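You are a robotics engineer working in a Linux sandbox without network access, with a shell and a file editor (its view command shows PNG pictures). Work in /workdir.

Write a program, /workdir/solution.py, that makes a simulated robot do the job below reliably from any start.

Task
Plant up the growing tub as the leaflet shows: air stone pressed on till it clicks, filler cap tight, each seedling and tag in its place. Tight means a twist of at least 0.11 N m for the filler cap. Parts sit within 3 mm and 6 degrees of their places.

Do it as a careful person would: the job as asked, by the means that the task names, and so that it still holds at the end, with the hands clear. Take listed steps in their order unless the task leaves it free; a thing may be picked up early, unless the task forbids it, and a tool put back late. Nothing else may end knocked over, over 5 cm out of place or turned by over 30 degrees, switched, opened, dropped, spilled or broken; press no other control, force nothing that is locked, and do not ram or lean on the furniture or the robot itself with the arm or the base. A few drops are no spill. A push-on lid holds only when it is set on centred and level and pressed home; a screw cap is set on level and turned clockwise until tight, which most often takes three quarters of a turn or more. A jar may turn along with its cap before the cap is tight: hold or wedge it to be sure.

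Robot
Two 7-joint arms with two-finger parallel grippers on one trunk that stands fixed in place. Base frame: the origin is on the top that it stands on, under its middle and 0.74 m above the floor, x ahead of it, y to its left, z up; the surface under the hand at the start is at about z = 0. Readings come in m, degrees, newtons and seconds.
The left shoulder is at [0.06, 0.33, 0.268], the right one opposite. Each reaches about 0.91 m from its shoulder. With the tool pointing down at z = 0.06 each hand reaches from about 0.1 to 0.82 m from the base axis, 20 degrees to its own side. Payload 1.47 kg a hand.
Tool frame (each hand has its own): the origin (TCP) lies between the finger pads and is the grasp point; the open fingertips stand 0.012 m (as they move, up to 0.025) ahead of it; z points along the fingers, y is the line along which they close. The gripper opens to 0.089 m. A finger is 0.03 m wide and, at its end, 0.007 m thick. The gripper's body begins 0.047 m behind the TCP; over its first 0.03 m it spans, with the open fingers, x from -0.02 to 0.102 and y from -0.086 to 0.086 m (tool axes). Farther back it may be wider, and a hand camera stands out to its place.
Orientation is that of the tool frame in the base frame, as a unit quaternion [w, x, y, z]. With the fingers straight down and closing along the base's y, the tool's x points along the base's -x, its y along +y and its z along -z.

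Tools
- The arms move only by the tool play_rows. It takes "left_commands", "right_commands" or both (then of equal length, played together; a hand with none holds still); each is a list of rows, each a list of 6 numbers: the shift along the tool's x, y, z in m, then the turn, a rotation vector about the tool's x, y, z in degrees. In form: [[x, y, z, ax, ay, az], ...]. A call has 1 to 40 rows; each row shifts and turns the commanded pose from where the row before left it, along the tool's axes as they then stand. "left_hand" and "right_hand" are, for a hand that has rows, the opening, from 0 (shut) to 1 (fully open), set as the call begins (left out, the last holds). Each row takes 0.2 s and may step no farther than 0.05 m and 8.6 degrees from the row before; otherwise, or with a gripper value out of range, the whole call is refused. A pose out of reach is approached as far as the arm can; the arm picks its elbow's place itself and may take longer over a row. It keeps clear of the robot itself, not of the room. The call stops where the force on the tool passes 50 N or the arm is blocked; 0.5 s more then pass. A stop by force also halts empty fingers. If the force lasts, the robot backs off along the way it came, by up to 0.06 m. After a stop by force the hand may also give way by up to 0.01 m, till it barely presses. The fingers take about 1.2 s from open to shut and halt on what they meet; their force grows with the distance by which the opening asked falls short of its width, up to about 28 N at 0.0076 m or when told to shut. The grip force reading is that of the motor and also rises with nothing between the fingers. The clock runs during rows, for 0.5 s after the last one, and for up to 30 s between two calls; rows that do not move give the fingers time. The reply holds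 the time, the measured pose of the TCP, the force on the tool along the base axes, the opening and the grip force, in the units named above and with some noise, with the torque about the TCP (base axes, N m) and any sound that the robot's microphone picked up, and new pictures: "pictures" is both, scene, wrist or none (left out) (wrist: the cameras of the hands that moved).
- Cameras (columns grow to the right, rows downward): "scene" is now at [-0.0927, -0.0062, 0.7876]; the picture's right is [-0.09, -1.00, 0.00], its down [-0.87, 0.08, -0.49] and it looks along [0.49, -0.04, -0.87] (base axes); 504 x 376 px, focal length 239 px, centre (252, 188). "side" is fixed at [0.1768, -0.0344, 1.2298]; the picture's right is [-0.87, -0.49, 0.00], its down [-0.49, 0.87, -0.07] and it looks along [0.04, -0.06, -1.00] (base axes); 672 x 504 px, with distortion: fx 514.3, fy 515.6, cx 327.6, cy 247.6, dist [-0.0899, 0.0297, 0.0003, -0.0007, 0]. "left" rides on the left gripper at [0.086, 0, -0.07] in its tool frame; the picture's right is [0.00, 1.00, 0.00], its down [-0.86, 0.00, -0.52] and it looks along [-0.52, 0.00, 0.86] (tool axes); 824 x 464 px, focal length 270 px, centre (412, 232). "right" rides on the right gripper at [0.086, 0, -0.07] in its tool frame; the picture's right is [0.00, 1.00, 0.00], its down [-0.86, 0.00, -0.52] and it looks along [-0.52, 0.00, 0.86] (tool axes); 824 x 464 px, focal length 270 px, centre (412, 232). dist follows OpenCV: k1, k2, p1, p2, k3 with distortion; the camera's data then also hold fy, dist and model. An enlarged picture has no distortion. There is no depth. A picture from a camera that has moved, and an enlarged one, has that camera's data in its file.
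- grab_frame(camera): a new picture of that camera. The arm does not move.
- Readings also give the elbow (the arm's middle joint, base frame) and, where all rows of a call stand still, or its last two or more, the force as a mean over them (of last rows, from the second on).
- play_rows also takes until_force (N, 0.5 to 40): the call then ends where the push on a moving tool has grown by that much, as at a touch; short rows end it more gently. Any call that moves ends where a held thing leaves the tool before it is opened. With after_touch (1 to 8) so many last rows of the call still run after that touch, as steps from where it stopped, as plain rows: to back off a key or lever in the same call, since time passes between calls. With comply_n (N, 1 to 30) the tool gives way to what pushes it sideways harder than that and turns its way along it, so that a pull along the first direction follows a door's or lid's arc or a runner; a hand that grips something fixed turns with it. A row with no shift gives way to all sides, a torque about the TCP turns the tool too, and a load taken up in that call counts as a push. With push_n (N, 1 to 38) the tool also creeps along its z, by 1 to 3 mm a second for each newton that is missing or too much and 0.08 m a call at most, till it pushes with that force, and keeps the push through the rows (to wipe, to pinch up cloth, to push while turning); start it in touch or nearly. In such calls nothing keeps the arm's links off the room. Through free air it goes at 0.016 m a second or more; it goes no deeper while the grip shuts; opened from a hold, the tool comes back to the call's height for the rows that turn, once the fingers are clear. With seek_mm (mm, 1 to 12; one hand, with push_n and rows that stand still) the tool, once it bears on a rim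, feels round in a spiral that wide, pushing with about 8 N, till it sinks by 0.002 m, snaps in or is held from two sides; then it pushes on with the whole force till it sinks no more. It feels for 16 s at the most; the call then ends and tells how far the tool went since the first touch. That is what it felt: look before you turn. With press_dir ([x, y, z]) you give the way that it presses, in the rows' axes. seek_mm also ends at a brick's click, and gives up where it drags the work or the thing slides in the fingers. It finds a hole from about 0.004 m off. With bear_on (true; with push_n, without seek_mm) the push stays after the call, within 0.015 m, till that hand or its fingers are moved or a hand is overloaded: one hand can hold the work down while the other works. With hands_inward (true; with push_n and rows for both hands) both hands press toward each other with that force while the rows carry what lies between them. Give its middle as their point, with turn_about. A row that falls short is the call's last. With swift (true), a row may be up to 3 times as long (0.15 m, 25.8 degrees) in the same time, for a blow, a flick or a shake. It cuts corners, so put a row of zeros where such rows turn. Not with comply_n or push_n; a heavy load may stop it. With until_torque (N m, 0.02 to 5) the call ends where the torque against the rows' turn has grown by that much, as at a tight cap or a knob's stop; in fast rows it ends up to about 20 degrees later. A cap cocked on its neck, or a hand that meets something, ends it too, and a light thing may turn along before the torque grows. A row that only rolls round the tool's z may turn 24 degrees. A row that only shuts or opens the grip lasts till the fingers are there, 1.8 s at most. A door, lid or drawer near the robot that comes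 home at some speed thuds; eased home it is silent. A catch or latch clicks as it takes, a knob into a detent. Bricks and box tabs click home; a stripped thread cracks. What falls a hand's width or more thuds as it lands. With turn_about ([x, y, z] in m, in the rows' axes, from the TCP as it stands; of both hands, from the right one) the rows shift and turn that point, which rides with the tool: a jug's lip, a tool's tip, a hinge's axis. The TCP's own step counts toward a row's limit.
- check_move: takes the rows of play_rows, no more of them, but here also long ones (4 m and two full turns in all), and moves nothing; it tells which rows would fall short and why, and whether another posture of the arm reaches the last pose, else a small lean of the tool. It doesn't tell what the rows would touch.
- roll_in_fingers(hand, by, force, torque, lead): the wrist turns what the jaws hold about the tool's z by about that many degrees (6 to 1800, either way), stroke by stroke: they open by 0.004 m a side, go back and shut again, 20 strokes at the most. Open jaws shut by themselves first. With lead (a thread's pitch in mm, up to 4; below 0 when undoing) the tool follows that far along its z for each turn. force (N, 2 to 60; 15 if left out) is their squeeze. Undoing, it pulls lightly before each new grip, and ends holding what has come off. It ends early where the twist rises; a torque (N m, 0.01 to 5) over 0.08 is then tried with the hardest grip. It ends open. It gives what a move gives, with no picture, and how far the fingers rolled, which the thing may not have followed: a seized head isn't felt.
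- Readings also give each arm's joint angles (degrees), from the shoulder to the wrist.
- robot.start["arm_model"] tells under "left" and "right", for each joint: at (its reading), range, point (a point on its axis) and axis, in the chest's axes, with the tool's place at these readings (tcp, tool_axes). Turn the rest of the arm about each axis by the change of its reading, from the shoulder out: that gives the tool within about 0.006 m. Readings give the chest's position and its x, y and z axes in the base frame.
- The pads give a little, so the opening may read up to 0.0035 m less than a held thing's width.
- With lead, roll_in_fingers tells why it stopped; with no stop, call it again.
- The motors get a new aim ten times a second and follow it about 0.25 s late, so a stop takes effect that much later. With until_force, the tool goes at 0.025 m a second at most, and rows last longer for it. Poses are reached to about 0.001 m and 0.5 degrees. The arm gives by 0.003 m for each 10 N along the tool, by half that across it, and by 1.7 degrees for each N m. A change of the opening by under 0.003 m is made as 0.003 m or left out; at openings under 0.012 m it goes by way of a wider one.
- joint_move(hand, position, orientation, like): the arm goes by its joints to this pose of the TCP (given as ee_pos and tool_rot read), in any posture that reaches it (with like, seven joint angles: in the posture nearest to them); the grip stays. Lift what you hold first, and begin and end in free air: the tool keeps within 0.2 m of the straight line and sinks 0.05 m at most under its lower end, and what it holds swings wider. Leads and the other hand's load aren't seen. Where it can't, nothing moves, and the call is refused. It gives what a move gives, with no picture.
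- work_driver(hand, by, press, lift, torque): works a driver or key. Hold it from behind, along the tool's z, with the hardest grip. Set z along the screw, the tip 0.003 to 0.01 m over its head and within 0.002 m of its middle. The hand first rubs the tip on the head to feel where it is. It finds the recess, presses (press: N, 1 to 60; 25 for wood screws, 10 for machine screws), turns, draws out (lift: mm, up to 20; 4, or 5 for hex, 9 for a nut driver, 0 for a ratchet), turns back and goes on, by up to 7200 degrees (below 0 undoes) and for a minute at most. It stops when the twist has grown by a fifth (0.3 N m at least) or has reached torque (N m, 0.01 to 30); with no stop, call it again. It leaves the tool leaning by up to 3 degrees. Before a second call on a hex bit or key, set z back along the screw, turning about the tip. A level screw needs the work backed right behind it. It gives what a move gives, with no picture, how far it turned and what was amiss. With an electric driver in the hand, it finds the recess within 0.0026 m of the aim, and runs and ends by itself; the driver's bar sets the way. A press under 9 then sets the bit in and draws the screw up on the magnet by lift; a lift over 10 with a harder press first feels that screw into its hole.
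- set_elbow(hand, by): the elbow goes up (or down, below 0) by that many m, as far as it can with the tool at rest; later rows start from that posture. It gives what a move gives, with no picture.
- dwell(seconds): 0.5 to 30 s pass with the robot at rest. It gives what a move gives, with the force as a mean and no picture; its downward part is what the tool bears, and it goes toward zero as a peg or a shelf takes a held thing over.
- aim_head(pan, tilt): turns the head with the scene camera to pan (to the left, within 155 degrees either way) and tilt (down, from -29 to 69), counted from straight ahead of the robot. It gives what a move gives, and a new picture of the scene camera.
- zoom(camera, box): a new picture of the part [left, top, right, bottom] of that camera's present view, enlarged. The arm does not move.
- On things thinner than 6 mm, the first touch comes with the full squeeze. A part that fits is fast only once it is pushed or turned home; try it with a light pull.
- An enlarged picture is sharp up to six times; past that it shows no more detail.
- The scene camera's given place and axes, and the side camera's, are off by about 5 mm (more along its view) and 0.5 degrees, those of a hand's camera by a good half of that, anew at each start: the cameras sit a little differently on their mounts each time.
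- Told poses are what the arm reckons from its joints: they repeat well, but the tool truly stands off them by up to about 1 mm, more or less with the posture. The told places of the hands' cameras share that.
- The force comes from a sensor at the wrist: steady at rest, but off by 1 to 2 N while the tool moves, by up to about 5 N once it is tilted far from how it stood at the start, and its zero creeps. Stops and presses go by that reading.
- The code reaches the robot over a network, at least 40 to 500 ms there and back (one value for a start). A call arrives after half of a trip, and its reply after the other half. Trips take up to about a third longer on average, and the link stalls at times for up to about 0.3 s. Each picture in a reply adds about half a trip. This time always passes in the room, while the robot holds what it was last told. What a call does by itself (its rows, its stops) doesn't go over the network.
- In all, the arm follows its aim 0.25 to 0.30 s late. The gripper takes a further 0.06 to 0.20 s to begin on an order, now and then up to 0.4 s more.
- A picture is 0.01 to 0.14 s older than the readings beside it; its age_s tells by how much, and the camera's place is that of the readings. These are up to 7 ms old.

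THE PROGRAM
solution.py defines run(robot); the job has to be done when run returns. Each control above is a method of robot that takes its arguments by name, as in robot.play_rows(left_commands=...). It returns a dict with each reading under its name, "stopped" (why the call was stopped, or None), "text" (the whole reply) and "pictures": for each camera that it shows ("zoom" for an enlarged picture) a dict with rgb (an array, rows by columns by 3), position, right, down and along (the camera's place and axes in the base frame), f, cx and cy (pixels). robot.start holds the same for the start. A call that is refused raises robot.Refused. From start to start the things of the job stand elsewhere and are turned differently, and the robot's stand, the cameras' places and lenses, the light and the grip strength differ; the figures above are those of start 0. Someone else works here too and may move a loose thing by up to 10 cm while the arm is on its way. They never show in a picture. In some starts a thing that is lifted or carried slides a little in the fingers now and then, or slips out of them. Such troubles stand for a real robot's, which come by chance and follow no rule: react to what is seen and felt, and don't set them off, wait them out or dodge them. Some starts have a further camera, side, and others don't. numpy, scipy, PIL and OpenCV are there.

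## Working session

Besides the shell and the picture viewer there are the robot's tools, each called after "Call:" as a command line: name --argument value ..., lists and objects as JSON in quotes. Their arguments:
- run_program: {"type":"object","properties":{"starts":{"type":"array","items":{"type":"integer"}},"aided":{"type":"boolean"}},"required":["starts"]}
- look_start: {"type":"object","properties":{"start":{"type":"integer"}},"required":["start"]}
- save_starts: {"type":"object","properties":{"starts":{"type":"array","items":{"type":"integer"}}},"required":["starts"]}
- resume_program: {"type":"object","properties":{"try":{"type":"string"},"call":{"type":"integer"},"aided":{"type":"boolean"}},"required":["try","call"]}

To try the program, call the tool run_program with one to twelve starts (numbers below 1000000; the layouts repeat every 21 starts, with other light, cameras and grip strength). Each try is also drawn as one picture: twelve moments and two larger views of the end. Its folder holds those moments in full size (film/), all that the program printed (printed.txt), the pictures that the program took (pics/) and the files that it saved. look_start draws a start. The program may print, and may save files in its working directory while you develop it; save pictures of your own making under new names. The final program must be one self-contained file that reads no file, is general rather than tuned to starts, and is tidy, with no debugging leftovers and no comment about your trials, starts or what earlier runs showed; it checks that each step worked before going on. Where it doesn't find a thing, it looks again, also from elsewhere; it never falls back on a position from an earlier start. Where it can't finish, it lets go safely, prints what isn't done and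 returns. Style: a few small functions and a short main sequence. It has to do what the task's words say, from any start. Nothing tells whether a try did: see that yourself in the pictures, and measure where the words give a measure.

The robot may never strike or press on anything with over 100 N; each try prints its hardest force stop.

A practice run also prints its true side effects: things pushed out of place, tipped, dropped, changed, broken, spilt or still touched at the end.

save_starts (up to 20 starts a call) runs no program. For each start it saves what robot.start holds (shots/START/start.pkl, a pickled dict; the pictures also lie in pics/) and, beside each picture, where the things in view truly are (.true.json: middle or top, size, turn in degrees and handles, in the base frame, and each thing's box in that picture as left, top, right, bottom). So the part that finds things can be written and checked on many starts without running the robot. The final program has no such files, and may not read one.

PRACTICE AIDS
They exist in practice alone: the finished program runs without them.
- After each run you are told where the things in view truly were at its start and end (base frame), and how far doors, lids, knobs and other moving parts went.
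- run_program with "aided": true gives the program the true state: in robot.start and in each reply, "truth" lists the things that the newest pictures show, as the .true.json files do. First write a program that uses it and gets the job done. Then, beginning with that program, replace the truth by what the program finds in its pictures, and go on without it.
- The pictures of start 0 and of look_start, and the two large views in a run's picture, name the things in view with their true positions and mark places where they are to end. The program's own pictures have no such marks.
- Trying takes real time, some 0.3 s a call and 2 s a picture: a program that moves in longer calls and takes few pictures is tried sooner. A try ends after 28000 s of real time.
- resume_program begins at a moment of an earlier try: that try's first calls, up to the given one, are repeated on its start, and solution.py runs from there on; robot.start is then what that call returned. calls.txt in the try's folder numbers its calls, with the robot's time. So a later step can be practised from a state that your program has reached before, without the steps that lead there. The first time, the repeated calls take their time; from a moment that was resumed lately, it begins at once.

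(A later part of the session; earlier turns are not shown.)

```bash
cd /workdir; for s in 6; do echo == $s; cut -c1-210 runs/018_start$s/notes.txt | grep -v "play_rows a touch\|play_rows touch" | head -300; done
```

```text
== 6
[43] calibrate tub d=[0. 0. 0.] -0.0/0.0 ERR=[16.   0.2 -0.5] tilt 0 yaw 0.6 0.84 [-0.0004  0.0033 -0.0029  0.1332 -0.175   0.3306]
[65] calibrate tub d=[0. 0. 0.] 0.0/0.0 ERR=[16.1  1.  -0.5] tilt 0 yaw 0.4 0.83 [-0.     -0.0011 -0.0012  0.1503  0.0193  0.2052]
[65] tube tub d=[0. 0. 0.] 0.0/0.0 ERR=[ 0.1  0.3 -0.5] tilt 0 yaw 0.4 -0.01 0.54
[65] CARRY air stone left -36.0 9.91
[68] locate air stone d=[3.6 2.3 0. ] 0.0/0.0 ERR=[-0.2 -0.4  0. ] tilt 0 1.0
[71] locate air stone d=[-0.6 -0.7  0. ] 0.0/0.0 ERR=[-0.8 -1.1  0. ] tilt 0 0.87
[78] in hand air stone d=[0.9 0.8 2.6] -0.3/7.9 ERR=[0.8 0.9 2.2] tilt 0 0.78
[81] in hand air stone d=[ 0.2 -0.4  2.3] -0.2/7.3 ERR=[0.3 0.  1.7] tilt 1 0.96
     [83] t=183.2 play_rows the force on the tool changed by as much as w []
[83] short air stone d=[-0.1 -0.3 -0.2] 0.1/0.2 -0.21
[87] check air stone d=[2.1 0.6 0. ] -0.0/0.0 ERR=[ 0.1 -0.4  0. ] tilt 0 1.0
[87] CARRY air stone right 0.0 14.32
[90] locate air stone d=[2.4 0.8 0. ] -0.0/0.0 ERR=[ 0.4 -0.2  0. ] tilt 0 1.0
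[93] locate air stone d=[-0.3 -0.8  0. ] -0.0/0.0 ERR=[ 0.1 -1.   0. ] tilt 0 0.93
[100] locate tub d=[ 0.1 -0.6  0. ] -0.5/0.0 ERR=[ 0.3 -0.2 -0.5] tilt 0 yaw -0.1 0.8
[100] in hand air stone d=[0.5 0.8 0.7] 0.0/2.1 ERR=[-0.7 -0.7  1. ] tilt 0 0.92
[103] locate tub d=[-0.9 -0.4  0. ] -0.1/0.0 ERR=[-0.6 -0.6 -0.5] tilt 0 yaw -0.2 0.81
[103] in hand air stone d=[2.4 3.9 5.2] 0.0/1.0 ERR=[1.4 3.9 4.9] tilt 0 0.68
     [105] t=232.8 play_rows the force on the tool changed by as much as w []
[105] short air stone d=[0.  0.3 1.8] -0.0/0.3 1.76
     [106] t=236.1 play_rows None ['heard: snap']
[110] locate tub d=[1.2 1.  0. ] 0.5/0.0 ERR=[ 0.5  0.3 -0.5] tilt 0 yaw 0.3 0.53
[110] check air stone d=[-0.5 -1.   0. ] -0.0/0.0 ERR=[ 0.1 -0.4 -0. ] tilt 0 0.76
[110] CARRY lid left 0.0 14.22
[113] locate tub d=[ 0.5 -1.   0. ] 0.3/0.0 ERR=[ 1.  -0.7 -0.5] tilt 0 yaw 0.6 0.59
[115] locate lid d=[1.9 1.8 0. ] -0.1/0.0 ERR=[ 0.9 -0.  -0. ] tilt 0 yaw 0.4 1.0
[118] locate lid d=[-0.  -0.1  0. ] 0.0/0.0 ERR=[ 0.8 -0.2 -0. ] tilt 0 yaw 0.5 0.83
[125] in hand lid d=[ 0.9 -0.   2.5] -0.8/0.4 ERR=[-0.1 -0.4  2.4] tilt 0 yaw -0.3 0.83
[128] in hand lid d=[-0.  -0.6  2.2] -0.4/0.2 ERR=[-0.7 -0.5  2.6] tilt 0 yaw -0.2 0.84
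     [130] t=288.7 play_rows the force on the tool changed by as much as w []
[130] short lid d=[0.2 0.2 7.7] 0.3/0.1 7.73
[134] in hand lid d=[ 0.5 -0.5  2.5] -2.1/0.2 ERR=[0.5 0.1 2.9] tilt 0 yaw 0.2 0.95
[137] in hand lid d=[ 0.6 -0.2  2.1] -2.0/0.4 ERR=[ 0.9 -0.2  2.3] tilt 1 yaw 0.3 0.98
     [139] t=311.0 play_rows the force on the tool changed by as much as w []
[139] short lid d=[ 0.5  0.4 -0.1] 0.4/0.3 -0.07
SETBACK the lid does not go down into its place
[161] CARRY lid left 0.0 14.22
[163] locate tub d=[-0.6  7.7  0. ] -0.1/0.0 ERR=[-0.   7.5 -0.5] tilt 0 yaw 0.7 0.6
[165] locate lid d=[ 0.4 -0.1  0. ] -0.2/0.0 ERR=[ 0.7  0.3 -0. ] tilt 0 yaw -0.0 1.0
[168] locate lid d=[-0.3 -0.3  0. ] 0.0/0.0 ERR=[ 0.4 -0.  -0. ] tilt 0 yaw -0.0 0.84
[175] in hand lid d=[-0.6 -0.2  1.2] -0.5/0.7 ERR=[-0.7 -0.5  2.1] tilt 0 yaw -0.0 0.85
[178] in hand lid d=[-0.6  0.1  2.8] -0.6/0.6 ERR=[ 0.1 -1.   1.9] tilt 0 yaw 0.2 0.83
     [180] t=391.8 play_rows the force on the tool changed by as much as w []
[180] short lid d=[ 0.7 -0.3  5.1] 0.0/0.5 5.13
[184] in hand lid d=[-0.3 -0.6  2.6] -3.1/1.8 ERR=[ 0.6 -0.6  2.3] tilt 2 yaw -0.2 0.98
[187] in hand lid d=[-0.3 -0.7  2.3] -3.1/1.9 ERR=[ 0.1 -0.1  2.4] tilt 2 yaw -0.1 0.97
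     [189] t=414.0 play_rows the force on the tool changed by as much as w []
[189] short lid d=[-0.1  0.3  0. ] 0.1/0.1 0.03
SETBACK the lid does not go down into its place
[211] CARRY lid left 0.0 14.28
[213] locate tub d=[0.3 0.  0. ] -0.3/0.0 ERR=[ 0.8 -0.3 -0.5] tilt 0 yaw 0.4 0.7
[215] locate lid d=[ 0.2 -0.1  0. ] -0.1/0.0 ERR=[ 0.6 -0.6  0. ] tilt 0 yaw 0.3 1.0
[218] locate lid d=[-0.  0.  0.] 0.0/0.0 ERR=[ 0.6 -0.6  0. ] tilt 0 yaw 0.3 0.8
[225] in hand lid d=[0.2 0.4 2.5] 0.1/0.3 ERR=[-0.  -1.4  1.8] tilt 0 yaw -0.1 0.91
[228] in hand lid d=[-0.5 -0.3  2.4] 0.2/0.6 ERR=[-0.3 -0.6  2.5] tilt 0 yaw 0.5 0.84
     [230] t=494.1 play_rows the force on the tool changed by as much as w []
[230] short lid d=[0.1 0.5 0.2] -0.2/0.3 0.23
[234] check lid d=[ 0.1 -0.8  0. ] 0.3/0.0 ERR=[ 0.9 -0.7  0. ] tilt 0 yaw 0.7 0.7
[234] CARRY filler cap left -24.0 10.03
[236] locate filler cap d=[ 1.1 -0.6  0. ] 0.0/0.0 ERR=[ 1.2 -0.6  0. ] tilt 0 1.0
[239] locate filler cap d=[-0.8  0.2  0. ] 0.0/0.0 ERR=[ 0.4 -0.4  0. ] tilt 0 0.97
[246] in hand filler cap d=[-0.2 -0.5  0.6] 0.0/1.6 ERR=[-0.3 -0.1  1. ] tilt 0 0.98
[249] in hand filler cap d=[-0.8 -0.   1. ] 0.0/1.2 ERR=[-1.2 -0.   1.1] tilt 1 0.95
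     [251] t=542.5 play_rows the force on the tool changed by as much as w []
[251] short filler cap d=[0.2 0.5 0.3] 0.0/0.3 0.26
[255] check filler cap d=[ 0.6 -0.5  0. ] -0.0/0.0 ERR=[ 0.6 -1.5  0. ] tilt 0 1.0
[255] CARRY filler cap left 0.0 13.03
[257] locate filler cap d=[0.4 0.6 0. ] -0.0/0.0 ERR=[ 0.4 -0.4  0. ] tilt 0 1.0
[260] locate filler cap d=[-0.7  0.3  0. ] -0.0/0.0 ERR=[-0.2 -0.2  0. ] tilt 0 0.97
[267] locate lid d=[-0.3  0.1  0. ] 0.2/0.0 ERR=[ 0.6 -0.6  0. ] tilt 0 yaw 1.0 0.65
[267] in hand filler cap d=[ 0.3 -0.5  1.1] 0.0/1.3 ERR=[0.1 0.3 0.7] tilt 0 0.9
[270] locate lid d=[-0.  0.  0.] -0.2/0.0 ERR=[ 0.6 -0.6  0. ] tilt 0 yaw 0.8 0.55
[270] in hand filler cap d=[ 0.  -0.6  1.5] 0.0/0.7 ERR=[-0.1 -0.3  0.9] tilt 0 0.9
     [272] t=586.9 play_rows the force on the tool changed by as much as w []
[272] short filler cap d=[ 0.6 -0.2 12.9] -0.1/0.5 12.88
[276] in hand filler cap d=[ 0.5 -1.2  2. ] 0.0/2.9 ERR=[-0.3 -0.3  1.4] tilt 0 0.9
[279] in hand filler cap d=[-0.  -1.1  2.1] 0.0/0.5 ERR=[-0.7 -0.8  0.8] tilt 0 0.88
     [281] t=607.6 play_rows the force on the tool changed by as much as w []
[281] short filler cap d=[-0.5  0.6 -1. ] -0.1/0.3 -1.02
SETBACK the filler cap does not go down into its place
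[303] CARRY filler cap left 0.0 13.01
[305] locate filler cap d=[-0.1  0.4  0. ] 0.0/0.0 ERR=[-0.4  0.2  0. ] tilt 0 1.0
[308] locate filler cap d=[-0.6  0.2  0. ] 0.0/0.0 ERR=[-1.   0.4  0. ] tilt 0 0.96
[315] locate lid d=[-0.7 -0.6  0. ] 0.2/0.0 ERR=[ 0.3 -1.   0. ] tilt 0 yaw 0.5 0.65
[315] in hand filler cap d=[-1.1 -0.  -0.2] 0.0/0.3 ERR=[-1.1  0.1 -0.4] tilt 0 0.93
[318] locate lid d=[0. 0. 0.] -0.2/0.0 ERR=[ 0.3 -1.   0. ] tilt 0 yaw 0.3 0.58
[318] in hand filler cap d=[-0.1 -0.7  1.1] 0.0/1.5 ERR=[-0.2  0.2  0.8] tilt 1 0.93
     [320] t=684.6 play_rows the force on the tool changed by as much as w []
[320] short filler cap d=[-0.5  0.6  6.1] 0.2/0.3 6.08
     [321] t=745.3 roll_in_fingers the twist at the wrist rose to the torque ask []
[321] t: 745.3
left_ee_pos: [0.3655, 0.0609, 0.129]
left_tool_rot: [-0.004, 0.924, -0.384, -0.003]
left_contact_force: [0.2, 1.1, 0.0]
left_mean force: [0.16, 1.04, 0.09]
left_ft_torque: [-0.18, 0.02, 0.0]
left_finger_gap: 0.0583
left_grip_force: 0.1
left_joint angles: [27.5, -3.3, 14.0, 138.1, 0.7, 45.5, -4.2]
left_elbow: [0.084, 0.3028, 0.5629]
right_ee_pos: [0.4338, -0.3951, 0.4296]
right_tool_rot: [
[324] locate lid d=[-0.9  0.7  0. ] 0.5/0.0 ERR=[ 0.4 -1.3  0. ] tilt 0 yaw 0.7 0.67
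[324] check filler cap d=[-0.3  0.6  0. ] -0.0/0.0 ERR=[ 0.1 -0.7  0. ] tilt 0 0.99
[324] CARRY net pot left 0.0 13.39
[326] locate net pot d=[-2.3 -0.1  0. ] 0.0/0.0 ERR=[ 0.5 -0.2  0. ] tilt 0 1.0
[329] locate net pot d=[-1.1 -0.2  0. ] 0.0/0.0 ERR=[-0.6 -0.4  0. ] tilt 0 0.8
[336] locate lid d=[0.5 0.2 0. ] -0.4/0.0 ERR=[ 0.9 -1.1  0. ] tilt 0 yaw 0.3 0.88
[336] in hand net pot d=[-5.2  1.2 -4.5] -0.0/3.8 ERR=[-5.1  1.9 -4. ] tilt 0 0.97
[339] locate lid d=[-0.7  0.2  0. ] -0.1/0.0 ERR=[ 0.3 -1.   0. ] tilt 0 yaw 0.2 0.59
[339] in hand net pot d=[-2.8  0.9 -2.2] -0.0/0.4 ERR=[-3.5  0.5 -2.1] tilt 0 0.86
     [341] t=788.5 play_rows the force on the tool changed by as much as w []
[341] short net pot d=[0.6 0.5 0.4] -0.1/0.2 0.45
[345] locate lid d=[ 0.8 -0.1  0. ] 0.1/0.0 ERR=[ 1.1 -1.1  0. ] tilt 0 yaw 0.3 0.8
[345] check net pot d=[-0.6  0.3  0. ] 0.0/0.0 ERR=[-0.1 -0.6  0. ] tilt 0 1.0
[345] CARRY net pot right 0.0 14.17
[348] locate net pot d=[-1.6  1.5  0. ] 0.0/0.0 ERR=[1.6 0.4 0. ] tilt 0 0.96
[351] locate net pot d=[-2.2 -0.   0. ] 0.0/0.0 ERR=[-0.6  0.4  0. ] tilt 0 0.7
[358] locate lid d=[0.1 0.9 0. ] 0.2/0.0 ERR=[ 1.2 -0.2  0. ] tilt 0 yaw 0.5 0.61
[358] in hand net pot d=[-4.9 -3.8 -3.1] -0.0/3.6 ERR=[-5.2 -3.  -3.8] tilt 0 0.91
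[361] locate lid d=[-0.4 -0.   0. ] 0.0/0.0 ERR=[ 0.8 -0.3  0. ] tilt 0 yaw 0.5 0.48
[361] in hand net pot d=[-4.4 -2.6 -2.8] -0.0/2.9 ERR=[-4.9 -3.1 -2.9] tilt 0 0.82
     [363] t=835.5 play_rows the force on the tool changed by as much as w []
[363] short net pot d=[-0.6  0.7 -0.3] -0.3/0.2 -0.25
[367] locate lid d=[ 0.5 -3.1  0. ] -0.3/0.0 ERR=[ 1.2 -3.4  0. ] tilt 0 yaw 0.3 0.56
[367] check net pot d=[-0.5  4.   0. ] -0.0/0.0 ERR=[ 0.1 -0.7  0. ] tilt 0 1.0
[367] CARRY net pot right 0.0 14.2
[369] locate net pot d=[-1.4  1.7  0. ] 0.0/0.0 ERR=[ 1.4 -0.2  0. ] tilt 0 0.94
[372] locate net pot d=[-2.2  0.4  0. ] 0.0/0.0 ERR=[-0.9  0.2  0. ] tilt 0 0.7
[379] locate lid d=[-1.   2.5  0. ] 0.8/0.0 ERR=[ 0.3 -0.9  0. ] tilt 0 yaw 1.0 0.75
[379] in hand net pot d=[-3.4 -2.8 -3.2] -0.0/3.7 ERR=[-4.7 -2.7 -3.1] tilt 1 0.98
[382] locate lid d=[-0.6 -0.   0. ] 0.1/0.0 ERR=[-0.3 -0.9  0. ] tilt 0 yaw 1.2 0.62
[382] in hand net pot d=[-1.5 -1.2 -1.6] -0.0/0.7 ERR=[-2.7 -1.6 -1. ] tilt 0 0.88
     [384] t=879.4 play_rows the force on the tool changed by as much as w []
[384] short net pot d=[-0.6  0.3  0.5] 0.1/0.1 0.55
[388] locate lid d=[1.3 0.2 0. ] -0.3/0.0 ERR=[-0.  -0.7  0. ] tilt 0 yaw 0.8 0.85
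[388] check net pot d=[-0.6  0.7  0. ] 0.0/0.0 ERR=[-0.3 -0.1  0. ] tilt 0 1.0
[388] CARRY net pot right -42.0 -0.68
[390] locate net pot d=[-0.9  2.4  0. ] 0.0/0.0 ERR=[0.8 0.2 0. ] tilt 0 0.97
[393] locate net pot d=[-0.2 -0.4  0. ] 0.0/0.0 ERR=[ 0.7 -0.2  0. ] tilt 0 0.42
[400] in hand net pot d=[-1.6 -5.7  1.7] -0.0/0.6 ERR=[-1.4 -4.4  1.8] tilt 0 0.8
[403] in hand net pot d=[-1.7 -6.7  1.5] -0.0/0.9 ERR=[-1.4 -5.7  1.3] tilt 0 0.72
     [405] t=943.8 play_rows the force on the tool changed by as much as w []
[405] short net pot d=[-0.1 -0.4  0. ] 0.1/0.1 0.01
[409] check net pot d=[ 0.4 -0.2  0. ] 0.0/0.0 ERR=[0.4 0.8 0. ] tilt 0 1.0
[409] CARRY net pot left 0.0 14.21
[412] locate net pot d=[ 0.4 -1.2  0. ] 0.0/0.0 ERR=[ 0.4 -0.2  0. ] tilt 0 1.0
[415] locate net pot d=[-1.1  1.1  0. ] 0.0/0.0 ERR=[-0.7  0.9  0. ] tilt 0 0.83
[422] locate lid d=[ 0.2 -0.2  0. ] -0.7/0.0 ERR=[ 0.2 -0.9  0. ] tilt 0 yaw 0.1 0.77
[422] in hand net pot d=[-3.8  0.8 -3.1] 0.0/3.0 ERR=[-4.2  1.8 -2.6] tilt 0 0.98
[425] locate lid d=[-0.2 -0.1  0. ] -0.0/0.0 ERR=[-0. -1.  0.] tilt 0 yaw 0.1 0.61
[425] in hand net pot d=[-0.8 -0.3 -1.9] 0.0/0.6 ERR=[-3.2  1.1 -1. ] tilt 0 0.9
     [427] t=991.5 play_rows the force on the tool changed by as much as w []
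[427] short net pot d=[-1.1 -0.2  0.5] 0.3/0.3 0.55
[431] locate lid d=[ 0.  -0.8  0. ] 0.1/0.0 ERR=[ 0.  -0.8  0. ] tilt 0 yaw 0.1 0.89
[431] check net pot d=[0.1 0.2 0. ] 0.0/0.0 ERR=[-0.4 -0.   0. ] tilt 0 1.0
[431] CARRY purple seedling right 12.0 6.62
[434] locate purple seedling d=[-0.4  2.1  0. ] 0.0/0.0 ERR=[0.9 0.  0. ] tilt 0 0.86
[437] locate purple seedling d=[0.3 0.8 0. ] 0.0/0.0 ERR=[1.2 0.8 0. ] tilt 0 0.83
[444] locate lid d=[1.7 1.8 0. ] 0.0/0.0 ERR=[1.7 1.  0. ] tilt 0 yaw 0.2 0.63
[444] in hand purple seedling d=[-0.2 -0.8  0.2] -0.0/0.1 ERR=[-0.8 -1.7  0.4] tilt 1 0.85
[447] locate lid d=[ 0.1 -0.2  0. ] -0.0/0.0 ERR=[1.9 0.8 0. ] tilt 0 yaw 0.1 0.7
[447] in hand purple seedling d=[0.9 2.1 6.5] -0.1/5.5 ERR=[1.3 3.5 6.6] tilt 1 0.79
     [449] t=1040.8 play_rows the force on the tool changed by as much as w []
[449] short purple seedling d=[0.1 0.7 3.8] 0.0/0.1 3.84
[453] locate lid d=[-0.2 -0.   0. ] -0.0/0.0 ERR=[ 1.6 -0.2  0. ] tilt 0 yaw 0.1 0.75
[453] check purple seedling d=[ 5.  -3.4  0. ] 0.0/0.0 ERR=[ 4.3 -6.2  0. ] tilt 0 0.52
[453] CARRY green seedling left 0.0 14.37
[456] locate green seedling d=[0.3 2.6 0. ] 0.0/0.0 ERR=[-0.7  0.2  0. ] tilt 0 0.81
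[459] locate green seedling d=[-0.2  0.4  0. ] 0.0/0.0 ERR=[-0.9  0.6  0. ] tilt 0 0.84
[466] locate lid d=[-1.1 -2.8  0. ] -0.2/0.0 ERR=[ 0.5 -3.   0. ] tilt 0 yaw -0.1 0.83
[466] in hand green seedling d=[-1.7  0.1  0.7] 0.0/2.0 ERR=[-2.   0.2  0.6] tilt 0 0.89
[469] locate lid d=[-0.  -0.2  0. ] -0.0/0.0 ERR=[ 0.5 -3.2  0. ] tilt 0 yaw -0.1 0.71
[469] in hand green seedling d=[-0.  -0.5  1.4] 0.0/1.3 ERR=[-1.5  0.3  0.6] tilt 1 0.86
     [471] t=1089.6 play_rows the force on the tool changed by as much as w []
[471] short green seedling d=[-0.2 -0.3  4. ] -0.0/0.0 4.02
[475] locate lid d=[-0.   0.8  0. ] -0.0/0.0 ERR=[ 0.4 -1.5  0. ] tilt 0 yaw -0.2 0.77
[475] check green seedling d=[ 3.1 -4.8  0. ] 0.0/0.0 ERR=[ 2.4 -3.9  0. ] tilt 0 0.5
[475] CARRY purple seedling right -12.0 8.45
[478] locate purple seedling d=[-2.   2.4  0. ] 0.0/0.0 ERR=[-1.2  0.3  0. ] tilt 0 0.88
[481] locate purple seedling d=[-0.9  0.1  0. ] 0.0/0.0 ERR=[-2.1  0.5  0. ] tilt 0 0.85
[488] locate lid d=[-1.2  0.4  0. ] 0.4/0.0 ERR=[-0.8 -1.1  0. ] tilt 0 yaw 0.3 0.83
[488] in hand purple seedling d=[-1.1 -1.1  1. ] 0.0/2.7 ERR=[-1.3 -1.8  0.6] tilt 0 0.96
[491] locate lid d=[ 0.4 -1.   0. ] 0.8/0.0 ERR=[-0.4 -2.1  0. ] tilt 0 yaw 1.1 0.53
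[491] in hand purple seedling d=[-0.   0.3  1.7] -0.0/0.6 ERR=[-1.4 -1.7  2.1] tilt 1 0.97
     [493] t=1136.9 play_rows the force on the tool changed by as much as w []
[493] short purple seedling d=[ 0.7 -0.   3.5] -0.2/0.3 3.54
[497] locate lid d=[-0.   0.9  0. ] -0.6/0.0 ERR=[-0.4 -1.2  0. ] tilt 0 yaw 0.5 1.0
[497] check purple seedling d=[ 5.6 -2.1  0. ] -0.0/0.0 ERR=[ 3.1 -3.1  0. ] tilt 0 0.5
[497] CARRY green seedling left 0.0 14.32
[500] locate green seedling d=[-2.   0.6  0. ] 0.0/0.0 ERR=[0.2 0.1 0. ] tilt 0 0.89
[503] locate green seedling d=[-0.5  0.7  0. ] 0.0/0.0 ERR=[-0.3  0.8  0. ] tilt 0 0.88
[510] locate lid d=[1.1 0.5 0. ] -0.5/0.0 ERR=[ 0.7 -0.6  0. ] tilt 0 yaw 0.0 0.59
[510] in hand green seedling d=[-1.5  0.7  1. ] 0.0/1.6 ERR=[-1.   0.2  1. ] tilt 0 0.94
[513] locate lid d=[-0.6 -0.1  0. ] 0.0/0.0 ERR=[ 0.2 -0.8  0. ] tilt 0 yaw 0.1 0.72
[513] in hand green seedling d=[-0.1 -0.5  1.6] 0.0/1.0 ERR=[-0.8  0.1  1.5] tilt 0 0.93
     [515] t=1183.2 play_rows the force on the tool changed by as much as w []
[515] short green seedling d=[-0.6 -0.2  4.1] -0.1/0.1 4.12
[519] locate lid d=[0.3 0.  0. ] 0.0/0.0 ERR=[ 0.4 -0.7  0. ] tilt 0 yaw 0.1 0.71
[519] check green seedling d=[ 3.8 -5.9  0. ] -0.0/0.0 ERR=[ 4.6 -5.  -0. ] tilt 0 0.57
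[519] CARRY orange tag right 0.0 13.61
[522] locate tag holder d=[0.9 0.6 0. ] -0.3/0.0 0.59
[525] locate tag holder d=[-0.1 -0.4  0. ] -0.1/0.0 0.61
[532] locate lid d=[1.7 1.7 0. ] -0.0/0.0 ERR=[2.1 1.  0. ] tilt 0 yaw 0.1 0.77
[532] in hand orange tag d=[ 0.1 -6.7  3.5] -0.0/3.6 ERR=[ 0.2 -4.9  2.2] tilt 0 yaw 0.3 0.88
[535] locate lid d=[ 0.2 -0.   0. ] 0.0/0.0 ERR=[2.3 1.  0. ] tilt 0 yaw 0.1 0.77
[535] in hand orange tag d=[-0.1 11.   3.5] -0.0/3.7 ERR=[-0.7  8.1  2.7] tilt 0 yaw 0.3 0.85
     [537] t=1226.6 play_rows the force on the tool changed by as much as w []
[537] short orange tag d=[-0.   0.2 15.1] 0.2/0.0 15.12
[541] locate tag holder d=[-2.   0.3  0. ] -0.1/0.0 0.56
[541] in hand orange tag d=[ 0.5 -4.2  0.3] -0.0/2.7 ERR=[ 0.  -3.7 -0.1] tilt 0 yaw 0.5 0.84
[544] locate tag holder d=[-0.1 -0.5  0. ] 0.4/0.0 0.57
[544] in hand orange tag d=[ 0.1 -6.5 -0.2] -0.0/3.5 ERR=[-0.6 -4.8 -1. ] tilt 0 yaw -0.2 0.95
     [546] t=1246.5 play_rows the force on the tool changed by as much as w []
[546] short orange tag d=[ 0.7 -0.7 -0.9] -0.3/0.5 -0.88
SETBACK the orange tag does not go down into its place
[567] CARRY orange tag right 0.0 13.61
[569] locate tag holder d=[-1.9  0.4  0. ] 0.4/0.0 0.58
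[572] locate tag holder d=[-0.4 -0.4  0. ] 0.1/0.0 0.62
[579] locate lid d=[1.  1.6 0. ] 0.0/0.0 ERR=[2.3 1.3 0. ] tilt 0 yaw 0.1 0.77
[579] in hand orange tag d=[ 0.3 -1.  -1.4] -0.0/1.0 ERR=[-0.1 -1.1 -1.5] tilt 0 yaw 0.1 0.88
[582] locate lid d=[ 0.1 -0.2  0. ] -0.0/0.0 ERR=[2.4 1.1 0. ] tilt 0 yaw 0.1 0.77
[582] in hand orange tag d=[ 0.4 -3.6  0.8] -0.0/2.4 ERR=[-0.3 -2.5  0.7] tilt 0 yaw 0.1 0.92
     [584] t=1312.3 play_rows the force on the tool changed by as much as w []
[584] short orange tag d=[ 0.5  0.6 16.1] -0.0/0.0 16.12
[588] locate tag holder d=[ 2.5 -0.1  0. ] -0.2/0.0 0.55
[588] in hand orange tag d=[ 0.1 -4.  -0.4] -0.0/2.5 ERR=[-0.1 -3.8  0.3] tilt 0 yaw 0.2 0.96
[591] locate tag holder d=[ 0.2 -0.3  0. ] -0.0/0.0 0.57
[591] in hand orange tag d=[ 0.1 -2.5 -5. ] -0.0/1.3 ERR=[ 0.4 -2.1 -5.4] tilt 0 yaw 0.2 0.94
     [593] t=1330.3 play_rows the force on the tool changed by as much as w []
[593] short orange tag d=[-0.3 -0.9 14.1] 0.1/0.1 14.12
SETBACK the orange tag does not go down into its place
   TILTED {'name': 'experiment tag', 'centre': [0.457, -0.179, 0.046], 'size': [0.03, 0.002, 0.068], 'yaw': -90.0, 'tilt': 6, 'foot_top_z': [0.012, 0.08]}
[614] CARRY orange tag right 0.0 13.61
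[616] locate tag holder d=[0.6 0.6 0. ] 0.1/0.0 0.59
[619] locate tag holder d=[-0.6 -0.4  0. ] -0.9/0.0 0.7
[626] locate lid d=[0.7 1.4 0. ] -0.0/0.0 ERR=[1.9 0.5 0. ] tilt 0 yaw 0.0 0.76
[626] in hand orange tag d=[-0.1 -1.8 -2.2] -0.0/1.2 ERR=[-0.3 -1.9 -2.3] tilt 0 yaw -0.2 0.87
[629] locate lid d=[ 0.2 -0.1  0. ] 0.0/0.0 ERR=[2.1 0.3 0. ] tilt 0 yaw 0.1 0.77
[629] in hand orange tag d=[ 0.1 -0.7  5.5] -0.0/1.5 ERR=[-0.3 -0.5  5. ] tilt 0 yaw -0.0 0.84
     [631] t=1398.7 play_rows the force on the tool changed by as much as w []
[631] short orange tag d=[ 0.   0.  15.5] -0.1/0.2 15.52
[635] locate tag holder d=[-0.9  0.4  0. ] 0.2/0.0 0.55
[635] in hand orange tag d=[-0.3 -1.8  1.5] -0.0/1.7 ERR=[-0.2 -2.3  0.9] tilt 0 yaw 0.2 0.9
[638] locate tag holder d=[-0.2 -0.5  0. ] 0.1/0.0 0.57
[638] in hand orange tag d=[-0.  -5.1  0.3] -0.0/2.5 ERR=[ 0.3 -3.8 -0.1] tilt 0 yaw -0.4 0.95
     [640] t=1416.6 play_rows the force on the tool changed by as much as w []
[640] short orange tag d=[-0.1 -0.6 12.8] 0.4/0.1 12.82
SETBACK the orange tag does not go down into its place
[661] CARRY orange tag right 0.0 13.61
[663] locate tag holder d=[-0.4  0.7  0. ] -1.1/0.0 0.58
[666] locate tag holder d=[-0.3 -0.4  0. ] -0.3/0.0 0.5
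[673] locate lid d=[0.7 1.8 0. ] 0.0/0.0 ERR=[2.  0.9 0. ] tilt 0 yaw 0.1 0.77
[673] in hand orange tag d=[ 0.3 -1.3 -2.2] -0.0/0.8 ERR=[ 0.  -2.1 -2.8] tilt 0 yaw -0.2 0.87
[676] locate lid d=[ 0.2 -0.3  0. ] 0.0/0.0 ERR=[2.2 0.5 0. ] tilt 0 yaw 0.1 0.76
[676] in hand orange tag d=[-0.1  9.9  3.6] 0.0/2.8 ERR=[-0.   6.9  3.5] tilt 0 yaw -0.2 0.88
     [678] t=1483.8 play_rows the force on the tool changed by as much as w []
[678] short orange tag d=[ 0.3  0.1 15.8] 0.3/0.2 15.82
[682] locate tag holder d=[-0.2 -0.2  0. ] 0.8/0.0 0.56
[682] in hand orange tag d=[ 0.1 -8.2 -1.6] -0.0/4.2 ERR=[ 0.1 -6.6 -1.8] tilt 1 yaw 0.1 0.84
[685] locate tag holder d=[-0.2  0.2  0. ] 0.3/0.0 0.57
[685] in hand orange tag d=[ 0.1 -5.1 -0.5] -0.0/2.8 ERR=[ 0.3 -4.5 -0.4] tilt 0 yaw -0.4 0.96
     [687] t=1503.7 play_rows the force on the tool changed by as much as w []
[687] short orange tag d=[-0.6 -0.1 -0.1] -0.2/0.1 -0.08
SETBACK the orange tag does not go down into its place
Traceback (most recent call last):
  File "solution.py", line 981, in run
    try: _run(REC)
         ~~~~^^^^^
  File "solution.py", line 937, in run
    fill(room, seat, done)
    ~~~~^^^^^^^^^^^^^^^^^^
  File "solution.py", line 919, in fill
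    raise Setback(f"the {seat.kind.name} is not in its place")
<run_path>.Setback: the orange tag is not in its place
```

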